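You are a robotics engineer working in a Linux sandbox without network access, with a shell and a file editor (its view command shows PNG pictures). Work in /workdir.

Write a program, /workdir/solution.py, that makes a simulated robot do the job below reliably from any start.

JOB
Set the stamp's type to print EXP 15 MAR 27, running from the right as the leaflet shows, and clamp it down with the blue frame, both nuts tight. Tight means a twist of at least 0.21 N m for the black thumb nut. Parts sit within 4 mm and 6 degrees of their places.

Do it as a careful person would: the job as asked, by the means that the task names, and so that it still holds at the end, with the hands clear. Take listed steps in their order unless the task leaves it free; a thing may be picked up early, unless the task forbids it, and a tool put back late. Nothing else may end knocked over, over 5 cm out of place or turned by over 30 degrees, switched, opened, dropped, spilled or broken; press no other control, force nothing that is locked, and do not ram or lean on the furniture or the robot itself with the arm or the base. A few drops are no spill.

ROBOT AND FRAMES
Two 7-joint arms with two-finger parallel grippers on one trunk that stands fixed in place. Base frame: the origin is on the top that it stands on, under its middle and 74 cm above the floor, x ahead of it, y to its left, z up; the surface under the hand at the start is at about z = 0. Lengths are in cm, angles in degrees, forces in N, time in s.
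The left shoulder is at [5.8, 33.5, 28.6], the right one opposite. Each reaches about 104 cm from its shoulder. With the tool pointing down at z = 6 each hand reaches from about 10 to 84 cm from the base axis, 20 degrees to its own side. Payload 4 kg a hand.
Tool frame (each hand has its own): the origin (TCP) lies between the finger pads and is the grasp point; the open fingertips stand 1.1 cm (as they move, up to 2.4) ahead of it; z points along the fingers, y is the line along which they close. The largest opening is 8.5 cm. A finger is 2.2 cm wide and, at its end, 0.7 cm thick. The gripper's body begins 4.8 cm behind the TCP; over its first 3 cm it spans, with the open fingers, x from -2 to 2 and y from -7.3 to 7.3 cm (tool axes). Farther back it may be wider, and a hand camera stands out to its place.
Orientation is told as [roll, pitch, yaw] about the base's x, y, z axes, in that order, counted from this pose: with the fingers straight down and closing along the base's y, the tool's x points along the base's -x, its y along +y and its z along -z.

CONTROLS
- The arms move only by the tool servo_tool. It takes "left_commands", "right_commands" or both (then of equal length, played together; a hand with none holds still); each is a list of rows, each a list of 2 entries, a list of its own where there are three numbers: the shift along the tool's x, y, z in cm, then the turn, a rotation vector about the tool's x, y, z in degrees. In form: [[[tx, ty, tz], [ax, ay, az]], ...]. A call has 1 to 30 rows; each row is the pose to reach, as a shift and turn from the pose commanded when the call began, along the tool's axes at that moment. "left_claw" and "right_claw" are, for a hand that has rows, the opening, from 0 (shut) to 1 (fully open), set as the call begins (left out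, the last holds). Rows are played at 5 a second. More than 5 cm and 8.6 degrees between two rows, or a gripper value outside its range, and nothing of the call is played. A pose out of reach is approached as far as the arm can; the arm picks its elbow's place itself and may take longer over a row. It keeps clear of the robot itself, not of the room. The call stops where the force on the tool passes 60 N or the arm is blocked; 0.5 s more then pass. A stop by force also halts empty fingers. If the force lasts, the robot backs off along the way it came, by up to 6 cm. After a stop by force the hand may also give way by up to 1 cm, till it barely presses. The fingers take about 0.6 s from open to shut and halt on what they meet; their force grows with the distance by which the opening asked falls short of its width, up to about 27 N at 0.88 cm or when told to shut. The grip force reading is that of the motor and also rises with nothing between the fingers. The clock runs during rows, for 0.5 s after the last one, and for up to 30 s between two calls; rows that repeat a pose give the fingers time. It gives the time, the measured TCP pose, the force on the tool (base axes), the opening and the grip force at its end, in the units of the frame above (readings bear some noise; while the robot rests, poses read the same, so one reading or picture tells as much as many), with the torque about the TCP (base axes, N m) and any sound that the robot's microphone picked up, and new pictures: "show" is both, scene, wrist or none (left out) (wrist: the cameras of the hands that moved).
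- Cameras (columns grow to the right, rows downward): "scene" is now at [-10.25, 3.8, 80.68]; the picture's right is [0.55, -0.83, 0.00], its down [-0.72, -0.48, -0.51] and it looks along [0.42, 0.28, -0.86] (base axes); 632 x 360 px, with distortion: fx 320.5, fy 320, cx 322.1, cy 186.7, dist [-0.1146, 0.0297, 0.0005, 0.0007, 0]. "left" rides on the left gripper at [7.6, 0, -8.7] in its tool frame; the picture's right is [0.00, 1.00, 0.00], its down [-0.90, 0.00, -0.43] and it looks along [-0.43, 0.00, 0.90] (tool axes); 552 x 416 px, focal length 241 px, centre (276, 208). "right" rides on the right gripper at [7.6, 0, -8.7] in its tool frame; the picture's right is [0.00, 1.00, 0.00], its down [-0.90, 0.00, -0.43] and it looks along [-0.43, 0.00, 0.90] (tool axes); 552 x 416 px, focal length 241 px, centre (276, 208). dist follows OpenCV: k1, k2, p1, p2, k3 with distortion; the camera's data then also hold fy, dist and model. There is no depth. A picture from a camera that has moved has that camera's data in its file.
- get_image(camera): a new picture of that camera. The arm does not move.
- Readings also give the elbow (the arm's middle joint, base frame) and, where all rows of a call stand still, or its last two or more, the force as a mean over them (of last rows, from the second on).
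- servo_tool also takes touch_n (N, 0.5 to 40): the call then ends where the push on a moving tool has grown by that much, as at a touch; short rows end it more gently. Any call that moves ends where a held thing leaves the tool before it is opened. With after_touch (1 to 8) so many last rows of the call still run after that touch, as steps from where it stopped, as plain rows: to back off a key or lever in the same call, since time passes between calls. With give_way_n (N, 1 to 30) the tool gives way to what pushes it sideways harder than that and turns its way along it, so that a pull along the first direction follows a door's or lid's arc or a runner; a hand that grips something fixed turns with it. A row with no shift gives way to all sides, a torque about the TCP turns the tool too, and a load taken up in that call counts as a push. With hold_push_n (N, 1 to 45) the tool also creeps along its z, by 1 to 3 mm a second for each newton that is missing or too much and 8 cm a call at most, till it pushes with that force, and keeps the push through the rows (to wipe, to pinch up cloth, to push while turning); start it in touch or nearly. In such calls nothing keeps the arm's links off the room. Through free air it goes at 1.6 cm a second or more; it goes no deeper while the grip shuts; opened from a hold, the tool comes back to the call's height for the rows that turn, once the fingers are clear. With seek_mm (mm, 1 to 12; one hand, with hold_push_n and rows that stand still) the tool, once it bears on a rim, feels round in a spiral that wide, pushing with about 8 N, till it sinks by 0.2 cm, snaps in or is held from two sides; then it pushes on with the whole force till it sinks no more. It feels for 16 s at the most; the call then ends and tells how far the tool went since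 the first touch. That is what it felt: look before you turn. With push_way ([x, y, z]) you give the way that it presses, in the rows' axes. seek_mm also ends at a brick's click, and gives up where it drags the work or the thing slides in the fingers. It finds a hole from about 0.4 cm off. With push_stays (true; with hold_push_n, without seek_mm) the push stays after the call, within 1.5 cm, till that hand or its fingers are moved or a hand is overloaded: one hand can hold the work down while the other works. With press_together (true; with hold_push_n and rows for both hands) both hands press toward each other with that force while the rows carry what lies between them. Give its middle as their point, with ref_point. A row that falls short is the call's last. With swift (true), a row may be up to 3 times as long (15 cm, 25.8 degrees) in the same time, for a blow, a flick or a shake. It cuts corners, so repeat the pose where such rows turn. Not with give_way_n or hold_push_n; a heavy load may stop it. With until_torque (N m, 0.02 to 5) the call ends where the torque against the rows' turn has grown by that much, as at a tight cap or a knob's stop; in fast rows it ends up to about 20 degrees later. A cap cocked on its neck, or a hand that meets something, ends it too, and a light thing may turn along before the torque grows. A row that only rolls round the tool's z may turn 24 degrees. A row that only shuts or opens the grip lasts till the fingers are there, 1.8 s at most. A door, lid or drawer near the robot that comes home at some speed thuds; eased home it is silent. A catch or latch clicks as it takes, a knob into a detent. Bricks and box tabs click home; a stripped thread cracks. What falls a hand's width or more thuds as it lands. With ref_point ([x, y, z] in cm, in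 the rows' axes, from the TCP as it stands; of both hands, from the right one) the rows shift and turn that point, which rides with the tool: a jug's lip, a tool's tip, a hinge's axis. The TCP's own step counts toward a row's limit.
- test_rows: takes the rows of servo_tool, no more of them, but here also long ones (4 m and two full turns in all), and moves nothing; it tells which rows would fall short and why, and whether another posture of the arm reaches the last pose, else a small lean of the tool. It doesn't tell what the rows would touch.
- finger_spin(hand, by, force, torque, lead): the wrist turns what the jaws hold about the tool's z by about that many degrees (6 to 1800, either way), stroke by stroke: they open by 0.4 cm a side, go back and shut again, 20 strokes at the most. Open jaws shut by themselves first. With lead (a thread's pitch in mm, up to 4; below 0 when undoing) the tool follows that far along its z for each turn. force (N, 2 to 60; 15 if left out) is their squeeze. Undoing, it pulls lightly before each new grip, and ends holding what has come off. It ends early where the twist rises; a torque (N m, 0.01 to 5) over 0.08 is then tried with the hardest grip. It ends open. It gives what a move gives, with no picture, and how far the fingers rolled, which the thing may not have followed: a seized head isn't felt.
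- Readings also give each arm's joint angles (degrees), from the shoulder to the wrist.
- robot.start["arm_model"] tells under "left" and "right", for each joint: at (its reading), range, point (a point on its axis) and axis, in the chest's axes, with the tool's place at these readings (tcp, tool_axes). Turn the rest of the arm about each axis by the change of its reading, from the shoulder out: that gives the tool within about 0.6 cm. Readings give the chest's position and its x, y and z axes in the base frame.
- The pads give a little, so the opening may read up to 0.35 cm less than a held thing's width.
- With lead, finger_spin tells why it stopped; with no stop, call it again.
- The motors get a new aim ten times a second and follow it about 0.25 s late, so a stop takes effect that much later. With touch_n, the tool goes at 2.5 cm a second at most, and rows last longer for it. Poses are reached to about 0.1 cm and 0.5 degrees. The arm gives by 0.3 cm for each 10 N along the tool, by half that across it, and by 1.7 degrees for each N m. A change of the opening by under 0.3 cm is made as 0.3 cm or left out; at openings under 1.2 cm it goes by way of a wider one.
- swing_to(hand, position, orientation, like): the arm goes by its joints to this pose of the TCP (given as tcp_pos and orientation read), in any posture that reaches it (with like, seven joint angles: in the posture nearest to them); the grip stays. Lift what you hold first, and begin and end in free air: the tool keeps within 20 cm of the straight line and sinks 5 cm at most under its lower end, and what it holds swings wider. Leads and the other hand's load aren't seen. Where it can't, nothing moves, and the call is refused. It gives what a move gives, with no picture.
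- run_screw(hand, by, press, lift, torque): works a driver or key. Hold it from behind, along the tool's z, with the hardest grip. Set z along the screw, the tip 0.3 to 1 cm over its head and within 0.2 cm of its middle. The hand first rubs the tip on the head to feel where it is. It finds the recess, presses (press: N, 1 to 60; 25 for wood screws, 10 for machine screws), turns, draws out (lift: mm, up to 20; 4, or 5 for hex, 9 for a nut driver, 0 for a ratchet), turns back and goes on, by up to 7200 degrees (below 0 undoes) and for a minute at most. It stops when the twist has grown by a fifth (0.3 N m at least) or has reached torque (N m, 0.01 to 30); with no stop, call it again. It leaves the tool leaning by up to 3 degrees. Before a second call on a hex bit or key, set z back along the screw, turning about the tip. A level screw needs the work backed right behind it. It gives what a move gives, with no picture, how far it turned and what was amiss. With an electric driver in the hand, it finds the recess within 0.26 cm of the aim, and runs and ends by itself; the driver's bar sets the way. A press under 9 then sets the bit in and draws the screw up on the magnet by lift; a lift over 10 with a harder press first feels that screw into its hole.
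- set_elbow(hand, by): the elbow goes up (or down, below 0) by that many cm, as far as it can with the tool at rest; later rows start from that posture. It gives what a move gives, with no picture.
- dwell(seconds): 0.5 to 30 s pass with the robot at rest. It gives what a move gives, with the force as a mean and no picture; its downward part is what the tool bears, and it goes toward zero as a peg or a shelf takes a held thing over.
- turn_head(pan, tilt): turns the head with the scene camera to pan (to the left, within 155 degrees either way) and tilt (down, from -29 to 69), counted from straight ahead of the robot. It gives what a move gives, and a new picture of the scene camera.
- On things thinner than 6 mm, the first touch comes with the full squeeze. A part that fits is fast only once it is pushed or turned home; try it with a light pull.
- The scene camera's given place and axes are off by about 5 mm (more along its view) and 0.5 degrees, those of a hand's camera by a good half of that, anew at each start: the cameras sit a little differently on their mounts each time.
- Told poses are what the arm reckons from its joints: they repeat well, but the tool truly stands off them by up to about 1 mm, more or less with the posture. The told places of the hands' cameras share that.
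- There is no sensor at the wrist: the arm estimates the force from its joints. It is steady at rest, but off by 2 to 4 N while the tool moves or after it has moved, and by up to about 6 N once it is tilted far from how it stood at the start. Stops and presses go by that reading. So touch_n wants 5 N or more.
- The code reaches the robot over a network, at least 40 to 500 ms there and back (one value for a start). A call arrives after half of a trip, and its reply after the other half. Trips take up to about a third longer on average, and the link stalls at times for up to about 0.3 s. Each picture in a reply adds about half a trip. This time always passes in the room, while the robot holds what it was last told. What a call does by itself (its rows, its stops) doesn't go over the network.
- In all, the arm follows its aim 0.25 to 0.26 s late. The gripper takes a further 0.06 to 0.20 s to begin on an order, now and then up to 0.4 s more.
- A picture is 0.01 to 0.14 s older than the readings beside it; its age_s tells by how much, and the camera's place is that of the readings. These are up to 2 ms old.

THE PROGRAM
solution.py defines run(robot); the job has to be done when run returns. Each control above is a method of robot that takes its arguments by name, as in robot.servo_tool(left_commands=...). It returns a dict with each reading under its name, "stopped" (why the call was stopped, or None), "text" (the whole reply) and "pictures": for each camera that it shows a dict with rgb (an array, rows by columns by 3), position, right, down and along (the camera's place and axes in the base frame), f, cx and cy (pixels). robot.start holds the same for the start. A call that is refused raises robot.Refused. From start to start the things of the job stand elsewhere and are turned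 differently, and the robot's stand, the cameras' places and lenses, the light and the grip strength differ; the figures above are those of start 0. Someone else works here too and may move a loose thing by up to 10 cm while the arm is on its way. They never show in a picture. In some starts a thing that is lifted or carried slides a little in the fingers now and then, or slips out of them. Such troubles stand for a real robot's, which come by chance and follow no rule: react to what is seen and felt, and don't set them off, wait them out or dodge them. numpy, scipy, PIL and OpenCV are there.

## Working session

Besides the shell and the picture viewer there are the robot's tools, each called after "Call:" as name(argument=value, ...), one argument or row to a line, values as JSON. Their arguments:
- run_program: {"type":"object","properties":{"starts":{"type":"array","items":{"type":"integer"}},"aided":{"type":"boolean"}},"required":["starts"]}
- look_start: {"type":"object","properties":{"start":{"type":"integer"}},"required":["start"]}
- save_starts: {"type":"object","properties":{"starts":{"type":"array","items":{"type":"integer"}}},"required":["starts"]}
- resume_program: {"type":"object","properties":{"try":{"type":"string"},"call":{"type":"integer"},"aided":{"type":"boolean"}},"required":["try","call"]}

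Start 0 reads:
clock: 0.0
left_tcp_pos: [42.57, 62.09, 33.01]
left_orientation: [0.1, -0.2, 0.1]
left_contact_force: [0.0, 0.0, 0.0]
left_wrist_torque: [0.0, 0.0, 0.0]
left_opening: 8.52
left_gripper_force: 0.0
left_joint angles: [-26.8, 21.7, 18.4, 75.9, -6.8, 83.3, -135.4]
left_elbow: [19.8, 40.6, 67.6]
right_tcp_pos: [37.18, 5.87, 29.45]
right_orientation: [0.1, 0.0, -0.1]
right_contact_force: [0.0, 0.0, 0.0]
right_wrist_torque: [0.0, 0.0, 0.0]
right_opening: 8.52
right_gripper_force: 0.1
right_joint angles: [52.2, 26.7, 1.8, 73.9, -0.9, 79.4, 129.5]
right_elbow: [17.99, -18.38, 66.19]
chest position: [-0.01, -0.01, 28.58]
chest axes: [[1.0, -0.0004, 0.0], [0.0004, 1.0, 0.0], [0.0, 0.0, 1.0]]
head pan, tilt: [33.5, 59.6]
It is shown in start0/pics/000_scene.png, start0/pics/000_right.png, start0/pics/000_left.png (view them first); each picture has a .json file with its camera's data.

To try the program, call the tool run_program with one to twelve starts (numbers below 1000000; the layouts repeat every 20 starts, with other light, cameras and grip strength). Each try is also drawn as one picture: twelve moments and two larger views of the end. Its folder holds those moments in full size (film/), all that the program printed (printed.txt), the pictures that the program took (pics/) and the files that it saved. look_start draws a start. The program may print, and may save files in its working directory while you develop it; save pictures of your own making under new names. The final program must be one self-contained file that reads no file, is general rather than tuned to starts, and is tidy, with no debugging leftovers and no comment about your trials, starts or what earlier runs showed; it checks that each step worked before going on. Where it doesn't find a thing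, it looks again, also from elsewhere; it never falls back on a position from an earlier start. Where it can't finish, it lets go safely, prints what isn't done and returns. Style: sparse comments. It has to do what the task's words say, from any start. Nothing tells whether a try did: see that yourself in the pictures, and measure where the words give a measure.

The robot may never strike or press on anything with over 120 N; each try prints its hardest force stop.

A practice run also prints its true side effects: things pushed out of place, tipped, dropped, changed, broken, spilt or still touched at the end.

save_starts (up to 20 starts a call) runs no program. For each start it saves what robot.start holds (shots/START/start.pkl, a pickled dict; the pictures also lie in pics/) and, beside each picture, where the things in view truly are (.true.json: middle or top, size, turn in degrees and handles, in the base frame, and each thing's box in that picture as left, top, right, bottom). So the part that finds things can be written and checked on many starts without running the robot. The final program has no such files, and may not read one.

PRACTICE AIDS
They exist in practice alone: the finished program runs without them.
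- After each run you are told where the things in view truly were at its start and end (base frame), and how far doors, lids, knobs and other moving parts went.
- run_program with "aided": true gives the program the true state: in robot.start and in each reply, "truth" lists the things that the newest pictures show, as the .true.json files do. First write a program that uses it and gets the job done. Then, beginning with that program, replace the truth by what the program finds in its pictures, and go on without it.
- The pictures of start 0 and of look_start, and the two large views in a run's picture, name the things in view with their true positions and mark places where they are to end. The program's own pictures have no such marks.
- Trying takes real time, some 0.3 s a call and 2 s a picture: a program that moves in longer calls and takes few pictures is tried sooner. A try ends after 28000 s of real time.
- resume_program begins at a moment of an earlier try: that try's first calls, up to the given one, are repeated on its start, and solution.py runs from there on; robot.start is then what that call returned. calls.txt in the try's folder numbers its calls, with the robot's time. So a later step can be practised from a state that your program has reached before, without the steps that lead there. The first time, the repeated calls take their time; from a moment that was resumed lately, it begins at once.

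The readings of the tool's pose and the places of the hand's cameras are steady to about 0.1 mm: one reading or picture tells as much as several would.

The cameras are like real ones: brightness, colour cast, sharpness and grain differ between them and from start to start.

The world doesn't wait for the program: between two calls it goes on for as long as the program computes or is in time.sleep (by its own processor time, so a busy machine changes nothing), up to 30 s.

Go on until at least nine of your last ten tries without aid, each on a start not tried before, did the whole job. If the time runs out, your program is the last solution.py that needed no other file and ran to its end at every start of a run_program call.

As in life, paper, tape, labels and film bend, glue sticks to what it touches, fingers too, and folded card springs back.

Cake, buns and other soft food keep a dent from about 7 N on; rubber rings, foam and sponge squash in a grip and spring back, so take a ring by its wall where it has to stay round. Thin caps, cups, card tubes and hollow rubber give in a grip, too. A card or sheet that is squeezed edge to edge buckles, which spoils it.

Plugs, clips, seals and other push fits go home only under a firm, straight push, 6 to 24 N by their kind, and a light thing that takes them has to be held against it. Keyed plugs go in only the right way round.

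```bash
cd /workdir; ls -laR . | head -50; cat start0/pics/*.json; nproc; free -g; python3 -c "import cv2,scipy,numpy;print(cv2.__version__,scipy.__version__,numpy.__version__)"
```

```text
.:
total 16
drwxr-xr-x  4 agent agent 4096 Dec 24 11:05 .
drwxr-xr-x 22 root  root  4096 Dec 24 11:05 ..
drwxr-xr-x  2 agent agent 4096 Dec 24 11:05 pics
drwxr-xr-x  3 agent agent 4096 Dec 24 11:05 start0

./pics:
total 8
drwxr-xr-x 2 agent agent 4096 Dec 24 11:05 .
drwxr-xr-x 4 agent agent 4096 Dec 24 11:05 ..

./start0:
total 12
drwxr-xr-x 3 agent agent 4096 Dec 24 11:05 .
drwxr-xr-x 4 agent agent 4096 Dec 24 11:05 ..
drwxr-xr-x 2 agent agent 4096 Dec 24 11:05 pics

./start0/pics:
total 972
drwxr-xr-x 2 agent agent   4096 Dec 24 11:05 .
drwxr-xr-x 3 agent agent   4096 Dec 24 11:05 ..
-rw-r--r-- 1 agent agent    191 Jan  1  1970 000_left.json
-rw-r--r-- 1 agent agent 302901 Jan  1  1970 000_left.png
-rw-r--r-- 1 agent agent    189 Jan  1  1970 000_right.json
-rw-r--r-- 1 agent agent 371885 Jan  1  1970 000_right.png
-rw-r--r-- 1 agent agent    272 Jan  1  1970 000_scene.json
-rw-r--r-- 1 agent agent 298037 Jan  1  1970 000_scene.png
{"position": [34.91, 62.08, 41.62], "right": [-0.003, 1.0, 0.0004], "down": [0.9018, 0.0025, 0.4322], "along": [0.4322, 0.0017, -0.9018], "f": 241.4, "cx": 276.0, "cy": 208.0, "age_s": 0.052}{"position": [29.59, 5.87, 38.27], "right": [0.0006, 1.0, 0.0003], "down": [0.9032, -0.0007, 0.4292], "along": [0.4292, -0.0, -0.9032], "f": 241.4, "cx": 276.0, "cy": 208.0, "age_s": 0.032}{"position": [-10.25, 3.8, 80.68], "right": [0.5509, -0.8346, 0.0], "down": [-0.7197, -0.4751, -0.5062], "along": [0.4224, 0.2789, -0.8624], "f": 320.5, "cx": 322.1, "cy": 186.7, "fy": 320.0, "dist": [-0.1146, 0.0297, 0.0005, 0.0007, 0], "model": "radial", "age_s": 0.055}2
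               total        used        free      shared  buff/cache   available
Mem:               3           0           3           0           0           3
Swap:              0           0           0
4.12.0 1.16.1 2.3.5
```

View /workdir/start0/pics/000_scene.png

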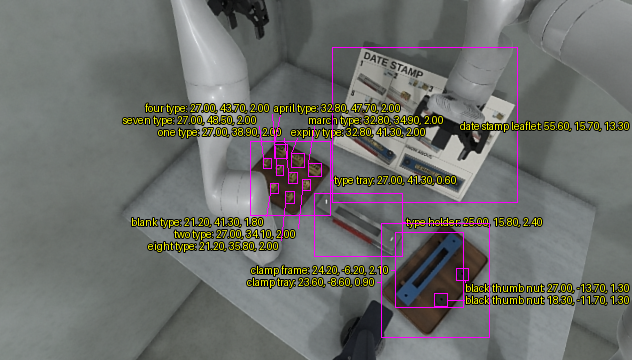

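View /workdir/start0/pics/000_right.png

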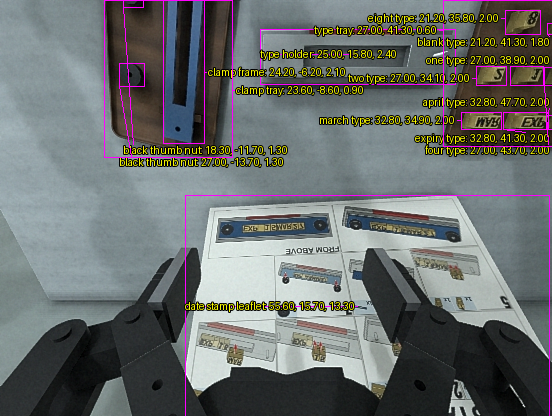

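View /workdir/start0/pics/000_left.png

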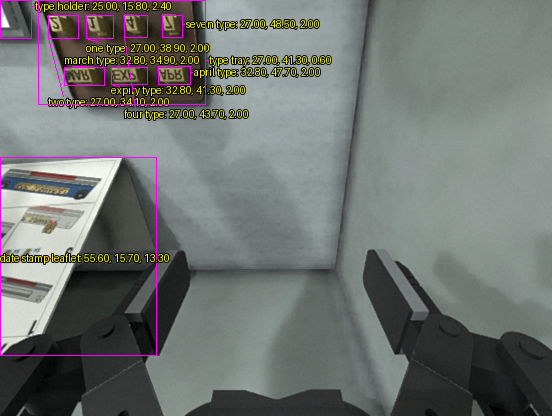

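Call:
save_starts(
  starts=[0,1,2,3,4,5,6,7,8,9,10,11,12,13,14,15,16,17,18,19],
)

```text
shots/0: start.pkl, pics/000_scene.true.json, pics/000_right.true.json, pics/000_left.true.json
shots/1: start.pkl, pics/000_scene.true.json, pics/000_right.true.json, pics/000_left.true.json
shots/2: start.pkl, pics/000_scene.true.json, pics/000_right.true.json, pics/000_left.true.json
shots/3: start.pkl, pics/000_scene.true.json, pics/000_right.true.json, pics/000_left.true.json
shots/4: start.pkl, pics/000_scene.true.json, pics/000_right.true.json, pics/000_left.true.json
shots/5: start.pkl, pics/000_scene.true.json, pics/000_right.true.json, pics/000_left.true.json
shots/6: start.pkl, pics/000_scene.true.json, pics/000_right.true.json, pics/000_left.true.json
shots/7: start.pkl, pics/000_scene.true.json, pics/000_right.true.json, pics/000_left.true.json
shots/8: start.pkl, pics/000_scene.true.json, pics/000_right.true.json, pics/000_left.true.json
shots/9: start.pkl, pics/000_scene.true.json, pics/000_right.true.json, pics/000_left.true.json
shots/10: start.pkl, pics/000_scene.true.json, pics/000_right.true.json, pics/000_left.true.json
shots/11: start.pkl, pics/000_scene.true.json, pics/000_right.true.json, pics/000_left.true.json
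shots/12: start.pkl, pics/000_scene.true.json, pics/000_right.true.json, pics/000_left.true.json
shots/13: start.pkl, pics/000_scene.true.json, pics/000_right.true.json, pics/000_left.true.json
shots/14: start.pkl, pics/000_scene.true.json, pics/000_right.true.json, pics/000_left.true.json
shots/15: start.pkl, pics/000_scene.true.json, pics/000_right.true.json, pics/000_left.true.json
shots/16: start.pkl, pics/000_scene.true.json, pics/000_right.true.json, pics/000_left.true.json
shots/17: start.pkl, pics/000_scene.true.json, pics/000_right.true.json, pics/000_left.true.json
shots/18: start.pkl, pics/000_scene.true.json, pics/000_right.true.json, pics/000_left.true.json
shots/19: start.pkl, pics/000_scene.true.json, pics/000_right.true.json, pics/000_left.true.json
```

```bash
cd /workdir; ls -R shots/0; cat shots/0/pics/000_scene.true.json; echo; python3 -c "
import pickle
s=pickle.load(open('shots/0/start.pkl','rb'))
for k,v in s.items():
    if k=='pictures':
        for c,p in v.items(): print(c,{a:(b if a!='rgb' else b.shape) for a,b in p.items()})
    else: print(k,repr(v))
"
```

```text
shots/0:
pics
start.pkl

shots/0/pics:
000_left.json
000_left.png
000_left.true.json
000_right.json
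000_right.png
000_right.true.json
000_scene.json
000_scene.png
000_scene.true.json
{"time_s": 0.0, "things": [{"name": "type holder", "centre": [25.0, 15.8, 2.4], "size": [24.4, 6.0, 4.8], "yaw": -90.0, "tilt": 0, "foot_top_z": [0.0, 4.8], "box": [314, 193, 402, 256]}, {"name": "expiry type", "centre": [32.8, 41.3, 2.0], "size": [3.3, 2.2, 2.8], "yaw": -90.0, "tilt": 0, "foot_top_z": [0.6, 3.4], "box": [291, 153, 304, 167]}, {"name": "blank type", "centre": [21.2, 41.3, 1.8], "size": [1.3, 2.2, 2.3], "yaw": -90.0, "tilt": 0, "foot_top_z": [0.6, 2.9], "box": [270, 183, 278, 193]}, {"name": "one type", "centre": [27.0, 38.9, 2.0], "size": [1.3, 2.2, 2.8], "yaw": -90.0, "tilt": 0, "foot_top_z": [0.6, 3.4], "box": [288, 172, 297, 183]}, {"name": "march type", "centre": [32.8, 34.9, 2.0], "size": [3.3, 2.2, 2.8], "yaw": -90.0, "tilt": 0, "foot_top_z": [0.6, 3.4], "box": [308, 163, 321, 176]}, {"name": "two type", "centre": [27.0, 34.1, 2.0], "size": [1.3, 2.2, 2.8], "yaw": -90.0, "tilt": 0, "foot_top_z": [0.6, 3.4], "box": [302, 179, 310, 190]}, {"name": "seven type", "centre": [27.0, 48.5, 2.0], "size": [1.3, 2.2, 2.8], "yaw": -90.0, "tilt": 0, "foot_top_z": [0.6, 3.4], "box": [263, 158, 271, 168]}, {"name": "clamp frame", "centre": [24.2, -6.2, 2.1], "size": [23.2, 4.0, 0.5], "yaw": -13.0, "tilt": 0, "foot_top_z": [1.8, 2.3], "box": [395, 232, 463, 307]}, {"name": "black thumb nut", "centre": [18.3, -11.7, 1.3], "size": [2.8, 2.8, 1.4], "yaw": 167.0, "tilt": 0, "foot_top_z": [0.6, 2.0], "box": [434, 293, 447, 306]}, {"name": "black thumb nut", "centre": [27.0, -13.7, 1.3], "size": [2.8, 2.8, 1.4], "yaw": 167.0, "tilt": 0, "foot_top_z": [0.6, 2.0], "box": [456, 268, 468, 280]}, {"name": "date stamp leaflet", "centre": [55.6, 15.7, 13.3], "size": [42.0, 19.3, 26.5], "yaw": -87.0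, "tilt": 0, "foot_top_z": [0.0, 26.5], "box": [332, 47, 517, 202]}, {"name": "clamp tray", "centre": [23.6, -8.6, 0.9], "size": [15.0, 27.0, 1.8], "yaw": -103.0, "tilt": 0, "foot_top_z": [0.0, 1.8], "box": [381, 223, 489, 337]}, {"name": "april type", "centre": [32.8, 47.7, 2.0], "size": [3.3, 2.2, 2.8], "yaw": -90.0, "tilt": 0, "foot_top_z": [0.6, 3.4], "box": [274, 144, 287, 158]}, {"name": "four type", "centre": [27.0, 43.7, 2.0], "size": [1.3, 2.2, 2.8], "yaw": -90.0, "tilt": 0, "foot_top_z": [0.6, 3.4], "box": [276, 165, 283, 175]}, {"name": "type tray", "centre": [27.0, 41.3, 0.6], "size": [20.0, 19.0, 1.2], "yaw": -90.0, "tilt": 0, "foot_top_z": [0.0, 1.2], "box": [250, 141, 330, 215]}, {"name": "eight type", "centre": [21.2, 35.8, 2.0], "size": [1.3, 2.2, 2.8], "yaw": -90.0, "tilt": 0, "foot_top_z": [0.6, 3.4], "box": [285, 191, 294, 203]}]}
stopped None
text 'clock: 0.0\nleft_tcp_pos: [42.57, 62.09, 33.01]\nleft_orientation: [0.1, -0.2, 0.1]\nleft_contact_force: [0.0, 0.0, 0.0]\nleft_wrist_torque: [0.0, 0.0, 0.0]\nleft_opening: 8.52\nleft_gripper_force: 0.0\nleft_joint angles: [-26.8, 21.7, 18.4, 75.9, -6.8, 83.3, -135.4]\nleft_elbow: [19.8, 40.6, 67.6]\nright_tcp_pos: [37.18, 5.87, 29.45]\nright_orientation: [0.1, 0.0, -0.1]\nright_contact_force: [0.0, 0.0, 0.0]\nright_wrist_torque: [0.0, 0.0, 0.0]\nright_opening: 8.52\nright_gripper_force: 0.1\nright_joint angles: [52.2, 26.7, 1.8, 73.9, -0.9, 79.4, 129.5]\nright_elbow: [17.99, -18.38, 66.19]\nchest position: [-0.01, -0.01, 28.58]\nchest axes: [[1.0, -0.0004, 0.0], [0.0004, 1.0, 0.0], [0.0, 0.0, 1.0]]\nhead pan, tilt: [33.5, 59.6]'
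clock 0.0
left_tcp_pos [42.57, 62.09, 33.01]
left_orientation [0.1, -0.2, 0.1]
left_contact_force [0.0, 0.0, 0.0]
left_wrist_torque [0.0, 0.0, 0.0]
left_opening 8.52
left_gripper_force 0.0
left_joint angles [-26.8, 21.7, 18.4, 75.9, -6.8, 83.3, -135.4]
left_elbow [19.8, 40.6, 67.6]
right_tcp_pos [37.18, 5.87, 29.45]
right_orientation [0.1, 0.0, -0.1]
right_contact_force [0.0, 0.0, 0.0]
right_wrist_torque [0.0, 0.0, 0.0]
right_opening 8.52
right_gripper_force 0.1
right_joint angles [52.2, 26.7, 1.8, 73.9, -0.9, 79.4, 129.5]
right_elbow [17.99, -18.38, 66.19]
chest position [-0.01, -0.01, 28.58]
chest axes [[1.0, -0.0004, 0.0], [0.0004, 1.0, 0.0], [0.0, 0.0, 1.0]]
head pan, tilt [33.5, 59.6]
scene {'position': array([-10.25,   3.8 ,  80.68]), 'right': array([ 0.5509, -0.8346,  0.    ]), 'down': array([-0.7197, -0.4751, -0.5062]), 'along': array([ 0.4224,  0.2789, -0.8624]), 'f': 320.5, 'cx': 322.1, 'cy': 186.7, 'fy': 320.0, 'dist': array([-0.1146,  0.0297,  0.0005,  0.0007,  0.    ]), 'model': 'radial', 'age_s': 0.055, 'rgb': (360, 632, 3)}
right {'position': array([29.59,  5.87, 38.27]), 'right': array([6.e-04, 1.e+00, 3.e-04]), 'down': array([ 9.032e-01, -7.000e-04,  4.292e-01]), 'along': array([ 0.4292, -0.    , -0.9032]), 'f': 241.4, 'cx': 276.0, 'cy': 208.0, 'age_s': 0.032, 'rgb': (416, 552, 3)}
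left {'position': array([34.91, 62.08, 41.62]), 'right': array([-3.e-03,  1.e+00,  4.e-04]), 'down': array([0.9018, 0.0025, 0.4322]), 'along': array([ 0.4322,  0.0017, -0.9018]), 'f': 241.4, 'cx': 276.0, 'cy': 208.0, 'age_s': 0.052, 'rgb': (416, 552, 3)}
arm_model {'left': {'at': [-26.76, 21.68, 18.4, 75.92, -6.81, 83.3, -135.45], 'range': [[-175.0, 175.0], [-126.0, 126.0], [-175.0, 175.0], [2.0, 145.0], [-175.0, 175.0], [-117.0, 117.0], [-175.0, 175.0]], 'point': [[6.0, 33.0, -12.83], [5.76, 33.48, 0.0], [12.41, 37.55, 19.55], [19.79, 40.59, 39.03], [34.94, 54.7, 36.58], [42.43, 62.1, 35.38], [42.49, 62.1, 18.63]], 'axis': [[0.0, 0.0, -1.0], [-0.4503, 0.8929, 0.0], [0.3298, 0.1663, 0.9293], [-0.6892, 0.7151, 0.1166], [0.706, 0.699, -0.1138], [-0.7037, 0.7105, -0.0012], [0.0029, 0.0012, -1.0]], 'slides': [False, False, False, False, False, False, False], 'tcp': [42.53, 62.12, 4.43], 'tool_axes': [[-1.0, -0.003, -0.0029], [-0.003, 1.0, 0.0012], [0.0029, 0.0012, -1.0]]}, 'right': {'at': [52.18, 26.68, 1.8, 73.89, -0.89, 79.42, 129.53], 'range': [[-175.0, 175.0], [-126.0, 126.0], [-175.0, 175.0], [2.0, 145.0], [-175.0, 175.0], [-117.0, 117.0], [-175.0, 175.0]], 'point': [[6.0, -33.0, -12.83], [6.42, -33.33, 0.0], [12.72, -26.26, 18.8], [18.02, -18.39, 37.59], [30.58, -2.2, 33.77], [37.2, 5.84, 31.82], [37.18, 5.87, 15.08]], 'axis': [[0.0, 0.0, 1.0], [-0.7899, 0.6132, 0.0], [-0.2753, -0.3546, -0.8936], [-0.7723, 0.6351, -0.0141], [-0.6264, -0.7577, 0.1832], [-0.7706, 0.6373, 0.0011], [0.0006, -0.001, 1.0]], 'slides': [False, False, False, False, False, False, False], 'tcp': [37.17, 5.88, 0.87], 'tool_axes': [[-1.0, 0.001, 0.0006], [0.001, 1.0, 0.001], [-0.0006, 0.001, -1.0]]}}
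```

```bash
cd /workdir; python3 -c "
from PIL import Image
for half in range(2):
    W=Image.new('RGB',(632*3,360*4))
    for i in range(10):
        im=Image.open(f'shots/{i+10*half}/pics/000_scene.png')
        W.paste(im,((i%3)*632,(i//3)*360))
    W.save(f'/tmp/m{half}.png')
"
```

```text
(no output)
```

View /tmp/m0.png

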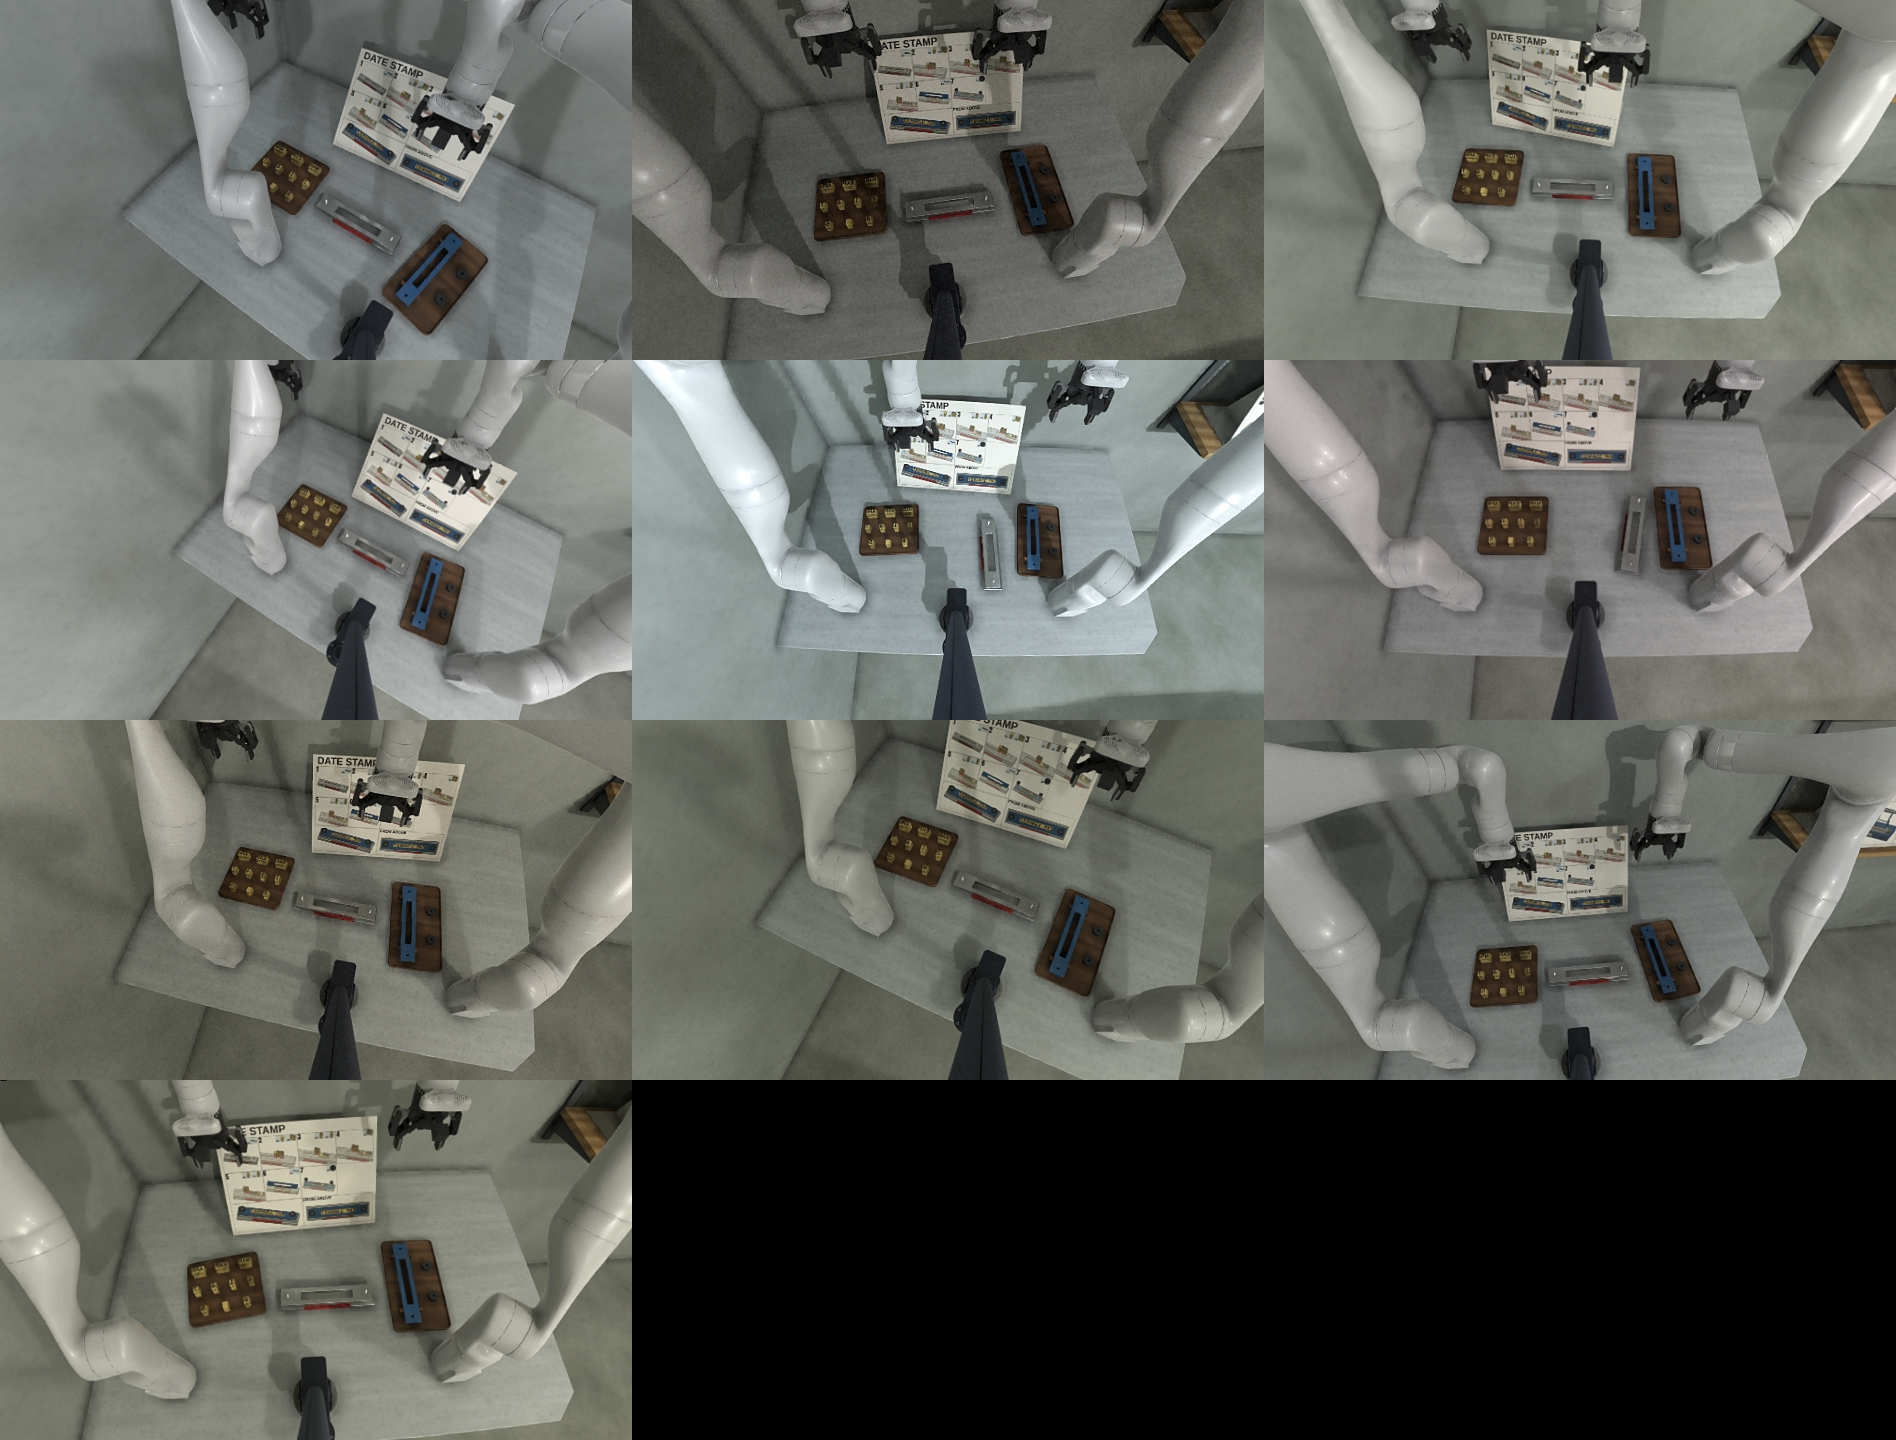

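View /tmp/m1.png

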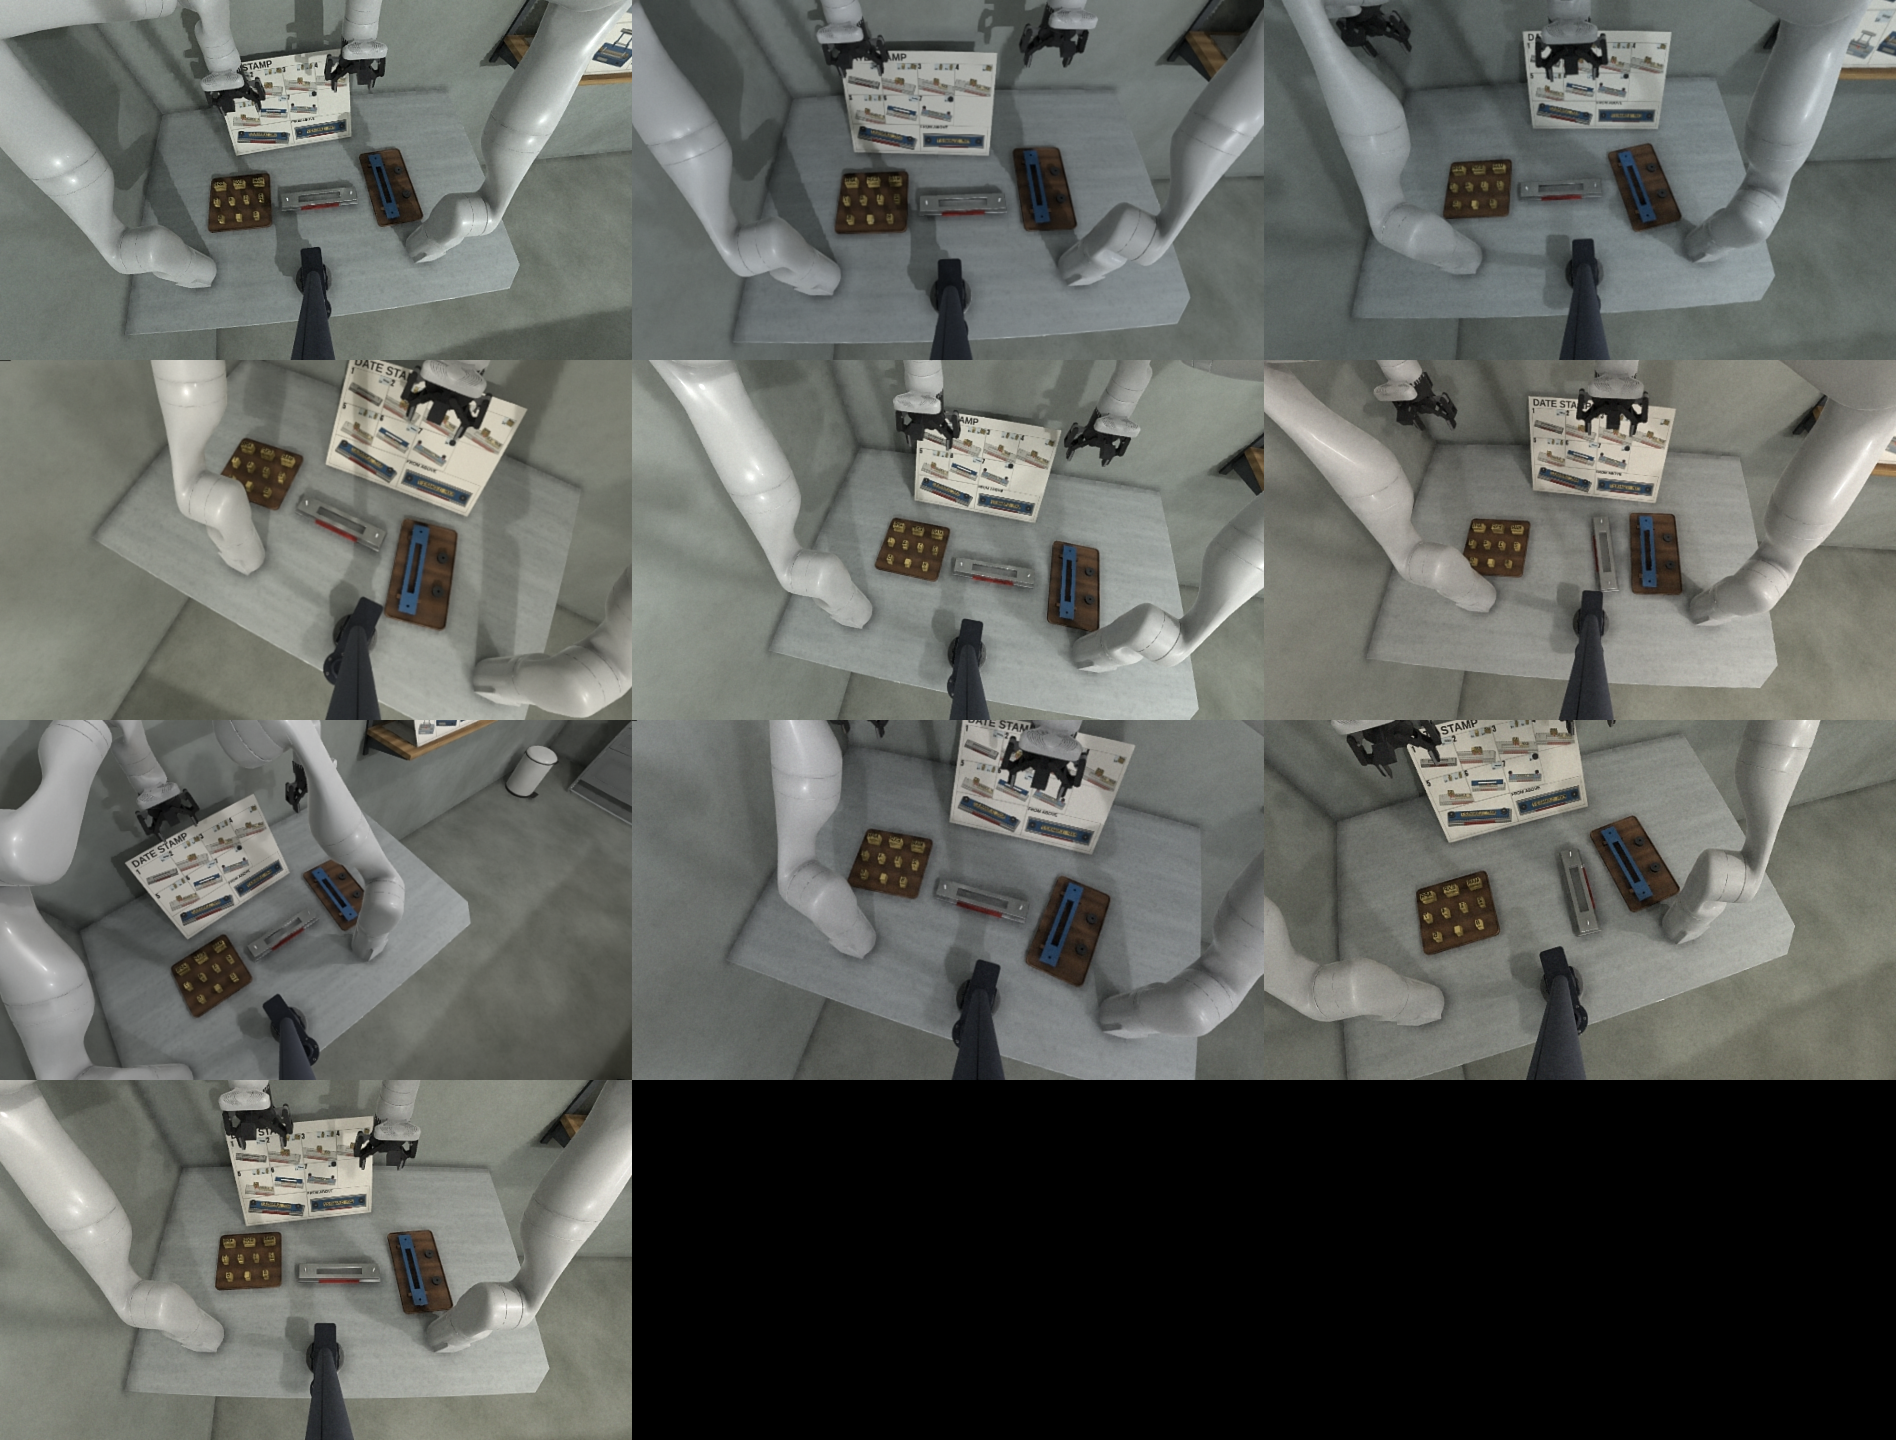

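```bash
cd /workdir; cat > tr.py <<'E'
import json,pickle,glob
def truth(s):
    T={}
    for c in ('scene','left','right'):
        for t in json.load(open(f'shots/{s}/pics/000_{c}.true.json'))['things']:
            T[(t['name'],tuple(t['centre']))]=t
    return list(T.values())
if __name__=='__main__':
  for s in range(20):
    T=truth(s)
    st=pickle.load(open(f'shots/{s}/start.pkl','rb'))
    print(s, 'L',st['left_tcp_pos'],'R',st['right_tcp_pos'],'chest',st['chest position'], st['pictures']['left']['f'],st['pictures']['right']['f'],st['pictures']['left']['rgb'].shape, st['arm_model']['left']['point'][0])
    print('   '+'; '.join(f"{t['name']} {t['centre'][:2]} {t['yaw']}" for t in sorted(T,key=lambda t:t['name']) if not t['name'].endswith('type')))
E
python3 tr.py
```

```text
0 L [42.57, 62.09, 33.01] R [37.18, 5.87, 29.45] chest [-0.01, -0.01, 28.58] 241.4 241.4 (416, 552, 3) [6.0, 33.0, -12.83]
   black thumb nut [18.3, -11.7] 167.0; black thumb nut [27.0, -13.7] 167.0; clamp frame [24.2, -6.2] -13.0; clamp tray [23.6, -8.6] -103.0; date stamp leaflet [55.6, 15.7] -87.0; type holder [25.0, 15.8] -90.0; type tray [27.0, 41.3] -90.0
1 L [44.03, 13.35, 34.84] R [41.74, -19.29, 33.04] chest [-0.02, 0.02, 28.57] 241.4 241.4 (416, 552, 3) [6.0, 33.0, -12.83]
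   black thumb nut [23.0, -33.5] -179.0; black thumb nut [32.0, -33.3] -179.0; clamp frame [27.4, -26.7] 1.0; clamp tray [27.4, -29.2] -89.0; date stamp leaflet [57.9, -9.1] -91.0; type holder [25.0, -4.2] -90.0; type tray [29.4, 23.0] -90.0
2 L [49.13, 38.93, 28.34] R [37.56, -3.28, 32.56] chest [0.01, 0.01, 28.57] 241.4 241.4 (416, 552, 3) [6.0, 33.0, -12.83]
   black thumb nut [20.2, -22.5] 180.0; black thumb nut [29.2, -22.5] 180.0; clamp frame [24.7, -15.8] 0.0; clamp tray [24.7, -18.3] -90.0; date stamp leaflet [53.8, 12.6] -100.0; type holder [25.0, 5.8] -90.0; type tray [28.3, 32.4] -91.0
3 L [50.22, 56.03, 24.89] R [37.58, -1.8, 30.26] chest [-0.0, 0.01, 28.57] 241.4 241.4 (416, 552, 3) [6.0, 33.0, -12.83]
   black thumb nut [18.2, -22.3] -173.0; black thumb nut [27.1, -21.2] -173.0; clamp frame [21.8, -15.1] 7.0; clamp tray [22.1, -17.6] -83.0; date stamp leaflet [51.0, 1.7] -90.0; type holder [25.0, 5.8] -90.0; type tray [27.0, 31.3] -90.0
4 L [44.08, 12.95, 24.55] R [46.23, -28.55, 34.1] chest [-0.01, 0.0, 28.56] 241.4 241.4 (416, 552, 3) [6.0, 33.0, -12.83]
   black thumb nut [22.4, -31.6] 175.0; black thumb nut [31.4, -32.3] 175.0; clamp frame [27.4, -25.3] -5.0; date stamp leaflet [56.3, 1.1] -94.0; type holder [21.5, -10.7] -178.0; type tray [30.0, 23.3] -86.0
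5 L [43.3, 15.52, 32.7] R [45.22, -30.14, 26.07] chest [0.01, 0.01, 28.58] 241.4 241.4 (416, 552, 3) [6.0, 33.0, -12.83]
   black thumb nut [22.2, -32.8] 180.0; black thumb nut [31.2, -32.8] 180.0; clamp frame [26.7, -26.1] 0.0; clamp tray [26.7, -28.6] -90.0; date stamp leaflet [56.4, 6.5] -91.0; type holder [23.9, -13.8] 170.0; type tray [27.0, 21.3] -90.0
6 L [49.55, 38.42, 30.55] R [37.56, -2.12, 28.28] chest [0.0, -0.0, 28.57] 241.4 241.4 (416, 552, 3) [6.0, 33.0, -12.83]
   black thumb nut [20.5, -22.8] -176.0; black thumb nut [29.5, -22.2] -176.0; clamp frame [24.5, -15.8] 4.0; clamp tray [24.7, -18.3] -86.0; date stamp leaflet [55.6, -2.3] -83.0; type holder [25.0, 5.8] -90.0; type tray [30.8, 32.2] -93.0
7 L [49.12, 55.02, 30.06] R [45.56, -6.25, 28.34] chest [0.0, 0.0, 28.6] 241.4 241.4 (416, 552, 3) [6.0, 33.0, -12.83]
   black thumb nut [17.4, -23.1] 178.0; black thumb nut [26.4, -23.4] 178.0; clamp frame [22.2, -16.5] -2.0; clamp tray [22.1, -19.0] -92.0; date stamp leaflet [56.6, 13.4] -86.0; type holder [25.0, 5.8] -90.0; type tray [29.5, 32.4] -88.0
8 L [43.48, 14.86, 25.87] R [48.09, -25.3, 26.33] chest [0.02, -0.01, 28.56] 241.4 241.4 (416, 552, 3) [6.0, 33.0, -12.83]
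   black thumb nut [24.1, -33.4] -175.0; black thumb nut [33.1, -32.6] -175.0; clamp frame [28.0, -26.3] 5.0; date stamp leaflet [56.9, 0.5] -90.0; type holder [25.0, -4.2] -90.0; type tray [27.0, 21.3] -90.0
9 L [50.58, 19.82, 25.19] R [47.82, -25.81, 30.51] chest [-0.0, 0.0, 28.57] 241.4 241.4 (416, 552, 3) [6.0, 33.0, -12.83]
   black thumb nut [23.2, -32.2] 179.0; black thumb nut [32.2, -32.3] 179.0; clamp frame [27.8, -25.6] -1.0; date stamp leaflet [57.1, 1.2] -87.0; type holder [25.0, -4.2] -90.0; type tray [29.4, 22.8] -81.0
10 L [43.5, 15.11, 25.01] R [43.47, -15.12, 29.86] chest [0.02, 0.02, 28.59] 241.4 241.4 (416, 552, 3) [6.0, 33.0, -12.83]
   black thumb nut [23.2, -32.5] -176.0; black thumb nut [32.1, -31.9] -176.0; clamp frame [27.2, -25.5] 4.0; date stamp leaflet [56.4, 3.0] -85.0; type holder [25.0, -4.2] -90.0; type tray [27.0, 21.3] -90.0
11 L [50.47, 20.24, 27.02] R [48.36, -24.86, 30.44] chest [-0.01, 0.0, 28.57] 241.4 241.4 (416, 552, 3) [6.0, 33.0, -12.83]
   black thumb nut [25.5, -32.4] 180.0; black thumb nut [34.5, -32.4] 180.0; clamp frame [30.0, -25.7] 0.0; clamp tray [30.0, -28.2] -90.0; date stamp leaflet [52.5, 7.1] -94.0; type holder [25.0, -4.2] -90.0; type tray [27.0, 21.3] -90.0
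12 L [50.35, 45.5, 33.91] R [37.55, 0.51, 33.93] chest [-0.01, 0.01, 28.6] 241.4 241.4 (416, 552, 3) [6.0, 33.0, -12.83]
   black thumb nut [22.0, -24.1] -168.0; black thumb nut [30.8, -22.2] -168.0; clamp frame [25.0, -16.6] 12.0; clamp tray [25.5, -19.0] -78.0; date stamp leaflet [56.7, -6.4] -93.0; type holder [25.0, 5.8] -90.0; type tray [27.0, 31.3] -90.0
13 L [43.07, 55.37, 26.71] R [37.37, 4.25, 32.24] chest [-0.0, -0.01, 28.57] 241.4 241.4 (416, 552, 3) [6.0, 33.0, -12.83]
   black thumb nut [19.0, -13.6] -168.0; black thumb nut [27.8, -11.7] -168.0; clamp frame [22.0, -6.1] 12.0; clamp tray [22.5, -8.6] -78.0; date stamp leaflet [51.1, 7.8] -86.0; type holder [25.0, 15.8] -90.0; type tray [28.8, 43.3] -84.0
14 L [42.64, 17.24, 31.48] R [49.36, -22.78, 27.62] chest [0.0, 0.0, 28.58] 241.4 241.4 (416, 552, 3) [6.0, 33.0, -12.83]
   black thumb nut [21.1, -32.9] 178.0; black thumb nut [30.1, -33.3] 178.0; clamp frame [25.9, -26.4] -2.0; date stamp leaflet [56.0, 4.8] -93.0; type holder [25.0, -4.2] -90.0; type tray [28.9, 21.6] -92.0
15 L [44.69, 44.0, 28.7] R [37.5, -1.97, 35.0] chest [-0.0, 0.02, 28.57] 241.4 241.4 (416, 552, 3) [6.0, 33.0, -12.83]
   black thumb nut [18.8, -22.9] -178.0; black thumb nut [27.8, -22.7] -178.0; clamp frame [23.1, -16.1] 2.0; clamp tray [23.2, -18.6] -88.0; date stamp leaflet [52.0, 0.8] -94.0; type holder [21.7, -3.0] -172.0; type tray [22.0, 31.3] -90.0
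16 L [54.24, -3.54, 30.45] R [45.54, -40.47, 25.77] chest [0.02, -0.01, 28.58] 241.4 241.4 (416, 552, 3) [6.0, 33.0, -12.83]
   black thumb nut [21.6, -42.4] 175.0; black thumb nut [30.6, -43.1] 175.0; clamp frame [26.7, -36.1] -5.0; clamp tray [26.5, -38.6] -95.0; date stamp leaflet [52.7, -7.8] -87.0; type holder [25.0, -14.2] -90.0; type tray [27.0, 11.3] -90.0
17 L [50.7, 44.81, 24.49] R [37.53, 0.4, 31.59] chest [0.01, -0.01, 28.59] 241.4 241.4 (416, 552, 3) [6.0, 33.0, -12.83]
   black thumb nut [19.2, -21.4] 171.0; black thumb nut [28.1, -22.8] 171.0; clamp frame [24.7, -15.5] -9.0; clamp tray [24.3, -17.9] -99.0; date stamp leaflet [57.3, 0.8] -88.0; type holder [25.0, 5.8] -90.0; type tray [29.1, 33.0] -85.0
18 L [43.33, 15.3, 34.29] R [49.44, -22.67, 28.08] chest [-0.0, -0.01, 28.58] 241.4 241.4 (416, 552, 3) [6.0, 33.0, -12.83]
   black thumb nut [22.8, -32.7] -173.0; black thumb nut [31.8, -31.6] -173.0; clamp frame [26.5, -25.5] 7.0; clamp tray [26.8, -28.0] -83.0; date stamp leaflet [58.3, -0.9] -90.0; type holder [22.8, -11.0] -4.0; type tray [27.0, 21.3] -90.0
19 L [43.6, 14.55, 33.24] R [43.82, -14.19, 26.38] chest [0.02, -0.02, 28.59] 241.4 241.4 (416, 552, 3) [6.0, 33.0, -12.83]
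   black thumb nut [22.3, -33.4] -174.0; black thumb nut [31.2, -32.5] -174.0; clamp frame [26.1, -26.3] 6.0; clamp tray [26.3, -28.8] -84.0; date stamp leaflet [54.4, 6.4] -83.0; type holder [25.0, -4.2] -90.0; type tray [29.5, 23.4] -86.0
```

```bash
cd /workdir; cat > t2.py <<'E'
from tr import *
import numpy as np
for s in range(20):
    T=truth(s)
    tray=[t for t in T if t['name']=='type tray'][0]
    a=np.radians(tray['yaw']); R=np.array([[np.cos(a),np.sin(a)],[-np.sin(a),np.cos(a)]])
    out=[]
    for t in T:
        if t['name'].endswith(' type'):
            p=R@(np.array(t['centre'][:2])-tray['centre'][:2])
            out.append((-round(p[1]),round(p[0],1),t['name'][:-5],round(t['yaw']-tray['yaw']),round(p[1],1)))
    out.sort()
    print(s,' '.join(f"{o[2]}({o[1]},{o[4]},{o[3]})" for o in out))
print({(t['name'],tuple(t['size']),tuple(t['foot_top_z'])) for s in range(20) for t in truth(s)})
print({k for s in range(20) for t in truth(s) for k in t})
E
python3 t2.py
```

```text
0 april(-6.4,5.8,0) expiry(0.0,5.8,0) march(6.4,5.8,0) seven(-7.2,0.0,0) four(-2.4,0.0,0) one(2.4,-0.0,0) two(7.2,-0.0,0) blank(-0.0,-5.8,0) eight(5.5,-5.8,0)
1 april(-6.4,5.8,0) expiry(0.0,5.8,0) march(6.4,5.8,0) seven(-7.2,0.0,0) four(-2.4,0.0,0) one(2.4,-0.0,0) two(7.2,-0.0,0) five(-5.6,-5.8,0) blank(-0.1,-5.8,0)
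2 april(-6.4,5.8,0) expiry(-0.0,5.8,0) march(6.4,5.8,0) seven(-7.2,0.1,0) four(-2.4,0.1,0) one(2.4,0.0,0) two(7.2,0.0,0) five(-5.5,-5.8,0) blank(0.0,-5.8,0)
3 april(-6.4,5.8,0) expiry(0.0,5.8,0) march(6.4,5.8,0) seven(-7.2,0.0,0) four(-2.4,0.0,0) one(2.4,-0.0,0) two(7.2,-0.0,0) five(-5.5,-5.8,0) blank(-0.0,-5.8,0)
4 april(-6.3,5.9,0) expiry(0.1,5.8,0) march(6.4,5.8,0) seven(-7.1,-0.0,0) four(-2.4,-0.0,0) one(2.4,0.0,0) two(7.2,-0.0,0) five(-5.5,-5.7,0) blank(-0.0,-5.8,0) eight(5.5,-5.8,0)
5 april(-6.4,5.8,0) expiry(0.0,5.8,0) march(6.4,5.8,0) seven(-7.2,0.0,0) four(-2.4,0.0,0) one(2.4,-0.0,0) two(7.2,-0.0,0) five(-5.5,-5.8,0) blank(-0.0,-5.8,0)
6 april(-6.4,5.8,0) expiry(-0.0,5.8,0) march(6.4,5.7,0) seven(-7.2,-0.1,0) four(-2.4,-0.0,0) one(2.4,0.0,0) two(7.2,-0.0,0) five(-5.5,-5.9,0) blank(0.0,-5.8,0)
7 april(-6.4,5.7,0) expiry(0.0,5.8,0) march(6.4,5.8,0) seven(-7.2,-0.0,0) four(-2.4,-0.0,0) one(2.4,0.0,0) two(7.2,0.0,0) five(-5.5,-5.9,0) blank(-0.0,-5.8,0)
8 april(-6.4,5.8,0) expiry(0.0,5.8,0) march(6.4,5.8,0) seven(-7.2,0.0,0) four(-2.4,0.0,0) one(2.4,-0.0,0) two(7.2,-0.0,0) five(-5.5,-5.8,0) blank(-0.0,-5.8,0) eight(5.5,-5.8,0)
9 april(-6.4,5.8,0) expiry(0.0,5.8,0) march(6.4,5.9,0) seven(-7.2,-0.1,0) four(-2.3,-0.0,0) one(2.4,0.0,0) two(7.2,0.1,0) five(-5.4,-5.8,0) blank(0.1,-5.8,0) eight(5.6,-5.7,0)
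10 april(-6.4,5.8,0) expiry(0.0,5.8,0) march(6.4,5.8,0) seven(-7.2,0.0,0) four(-2.4,0.0,0) one(2.4,-0.0,0) two(7.2,-0.0,0) five(-5.5,-5.8,0) blank(-0.0,-5.8,0) eight(5.5,-5.8,0)
11 april(-6.4,5.8,0) expiry(0.0,5.8,0) march(6.4,5.8,0) seven(-7.2,0.0,0) four(-2.4,0.0,0) one(2.4,-0.0,0) two(7.2,-0.0,0) five(-5.5,-5.8,0) blank(-0.0,-5.8,0)
12 april(-6.4,5.8,0) expiry(0.0,5.8,0) march(6.4,5.8,0) seven(-7.2,0.0,0) four(-2.4,0.0,0) one(2.4,-0.0,0) two(7.2,-0.0,0) five(-5.5,-5.8,0) blank(-0.0,-5.8,0)
13 april(-6.4,5.8,0) expiry(-0.0,5.7,0) march(6.4,5.8,0) seven(-7.2,-0.0,0) four(-2.4,-0.0,0) one(2.4,-0.1,0) two(7.2,-0.1,0) blank(-0.0,-5.8,0) eight(5.5,-5.9,0)
14 april(-6.4,5.8,0) expiry(0.0,5.7,0) march(6.4,5.7,0) seven(-7.2,-0.1,0) four(-2.4,-0.1,0) one(2.4,-0.0,0) two(7.2,-0.0,0) five(-5.5,-5.8,0) blank(0.0,-5.8,0) eight(5.4,-5.8,0)
15 april(-6.4,5.8,0) expiry(0.0,5.8,0) march(6.4,5.8,0) seven(-7.2,0.0,0) four(-2.4,0.0,0) one(2.4,-0.0,0) two(7.2,-0.0,0) five(-5.5,-5.8,0) blank(-0.0,-5.8,0)
16 april(-6.4,5.8,0) expiry(0.0,5.8,0) march(6.4,5.8,0) seven(-7.2,0.0,0) four(-2.4,0.0,0) one(2.4,-0.0,0) two(7.2,-0.0,0) five(-5.5,-5.8,0) blank(-0.0,-5.8,0)
17 april(-6.3,5.9,0) expiry(0.0,5.8,0) march(6.4,5.8,0) seven(-7.2,0.0,0) four(-2.4,0.0,0) one(2.4,-0.0,0) two(7.2,-0.0,0) five(-5.5,-5.7,0) blank(0.0,-5.7,0)
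18 april(-6.4,5.8,0) expiry(0.0,5.8,0) march(6.4,5.8,0) seven(-7.2,0.0,0) four(-2.4,0.0,0) one(2.4,-0.0,0) two(7.2,-0.0,0) five(-5.5,-5.8,0) blank(-0.0,-5.8,0)
19 april(-6.4,5.8,0) expiry(-0.0,5.7,0) march(6.4,5.8,0) seven(-7.2,0.0,0) four(-2.4,-0.0,0) one(2.4,-0.1,0) two(7.2,-0.1,0) five(-5.5,-5.8,0) blank(-0.0,-5.8,0)
{('expiry type', (3.3, 2.2, 2.8), (0.6, 3.4)), ('blank type', (1.3, 2.2, 2.3), (0.6, 2.9)), ('march type', (3.3, 2.2, 2.8), (0.6, 3.4)), ('seven type', (1.3, 2.2, 2.8), (0.6, 3.4)), ('clamp frame', (23.2, 4.0, 0.5), (1.8, 2.3)), ('two type', (1.3, 2.2, 2.8), (0.6, 3.4)), ('black thumb nut', (2.8, 2.8, 1.4), (0.6, 2.0)), ('type tray', (20.0, 19.0, 1.2), (0.0, 1.2)), ('eight type', (1.3, 2.2, 2.8), (0.6, 3.4)), ('type holder', (24.4, 6.0, 4.8), (0.0, 4.8)), ('april type', (3.3, 2.2, 2.8), (0.6, 3.4)), ('one type', (1.3, 2.2, 2.8), (0.6, 3.4)), ('four type', (1.3, 2.2, 2.8), (0.6, 3.4)), ('date stamp leaflet', (42.0, 19.3, 26.5), (0.0, 26.5)), ('five type', (1.3, 2.2, 2.8), (0.6, 3.4)), ('clamp tray', (15.0, 27.0, 1.8), (0.0, 1.8))}
{'tilt', 'foot_top_z', 'box', 'centre', 'yaw', 'name', 'size'}
```

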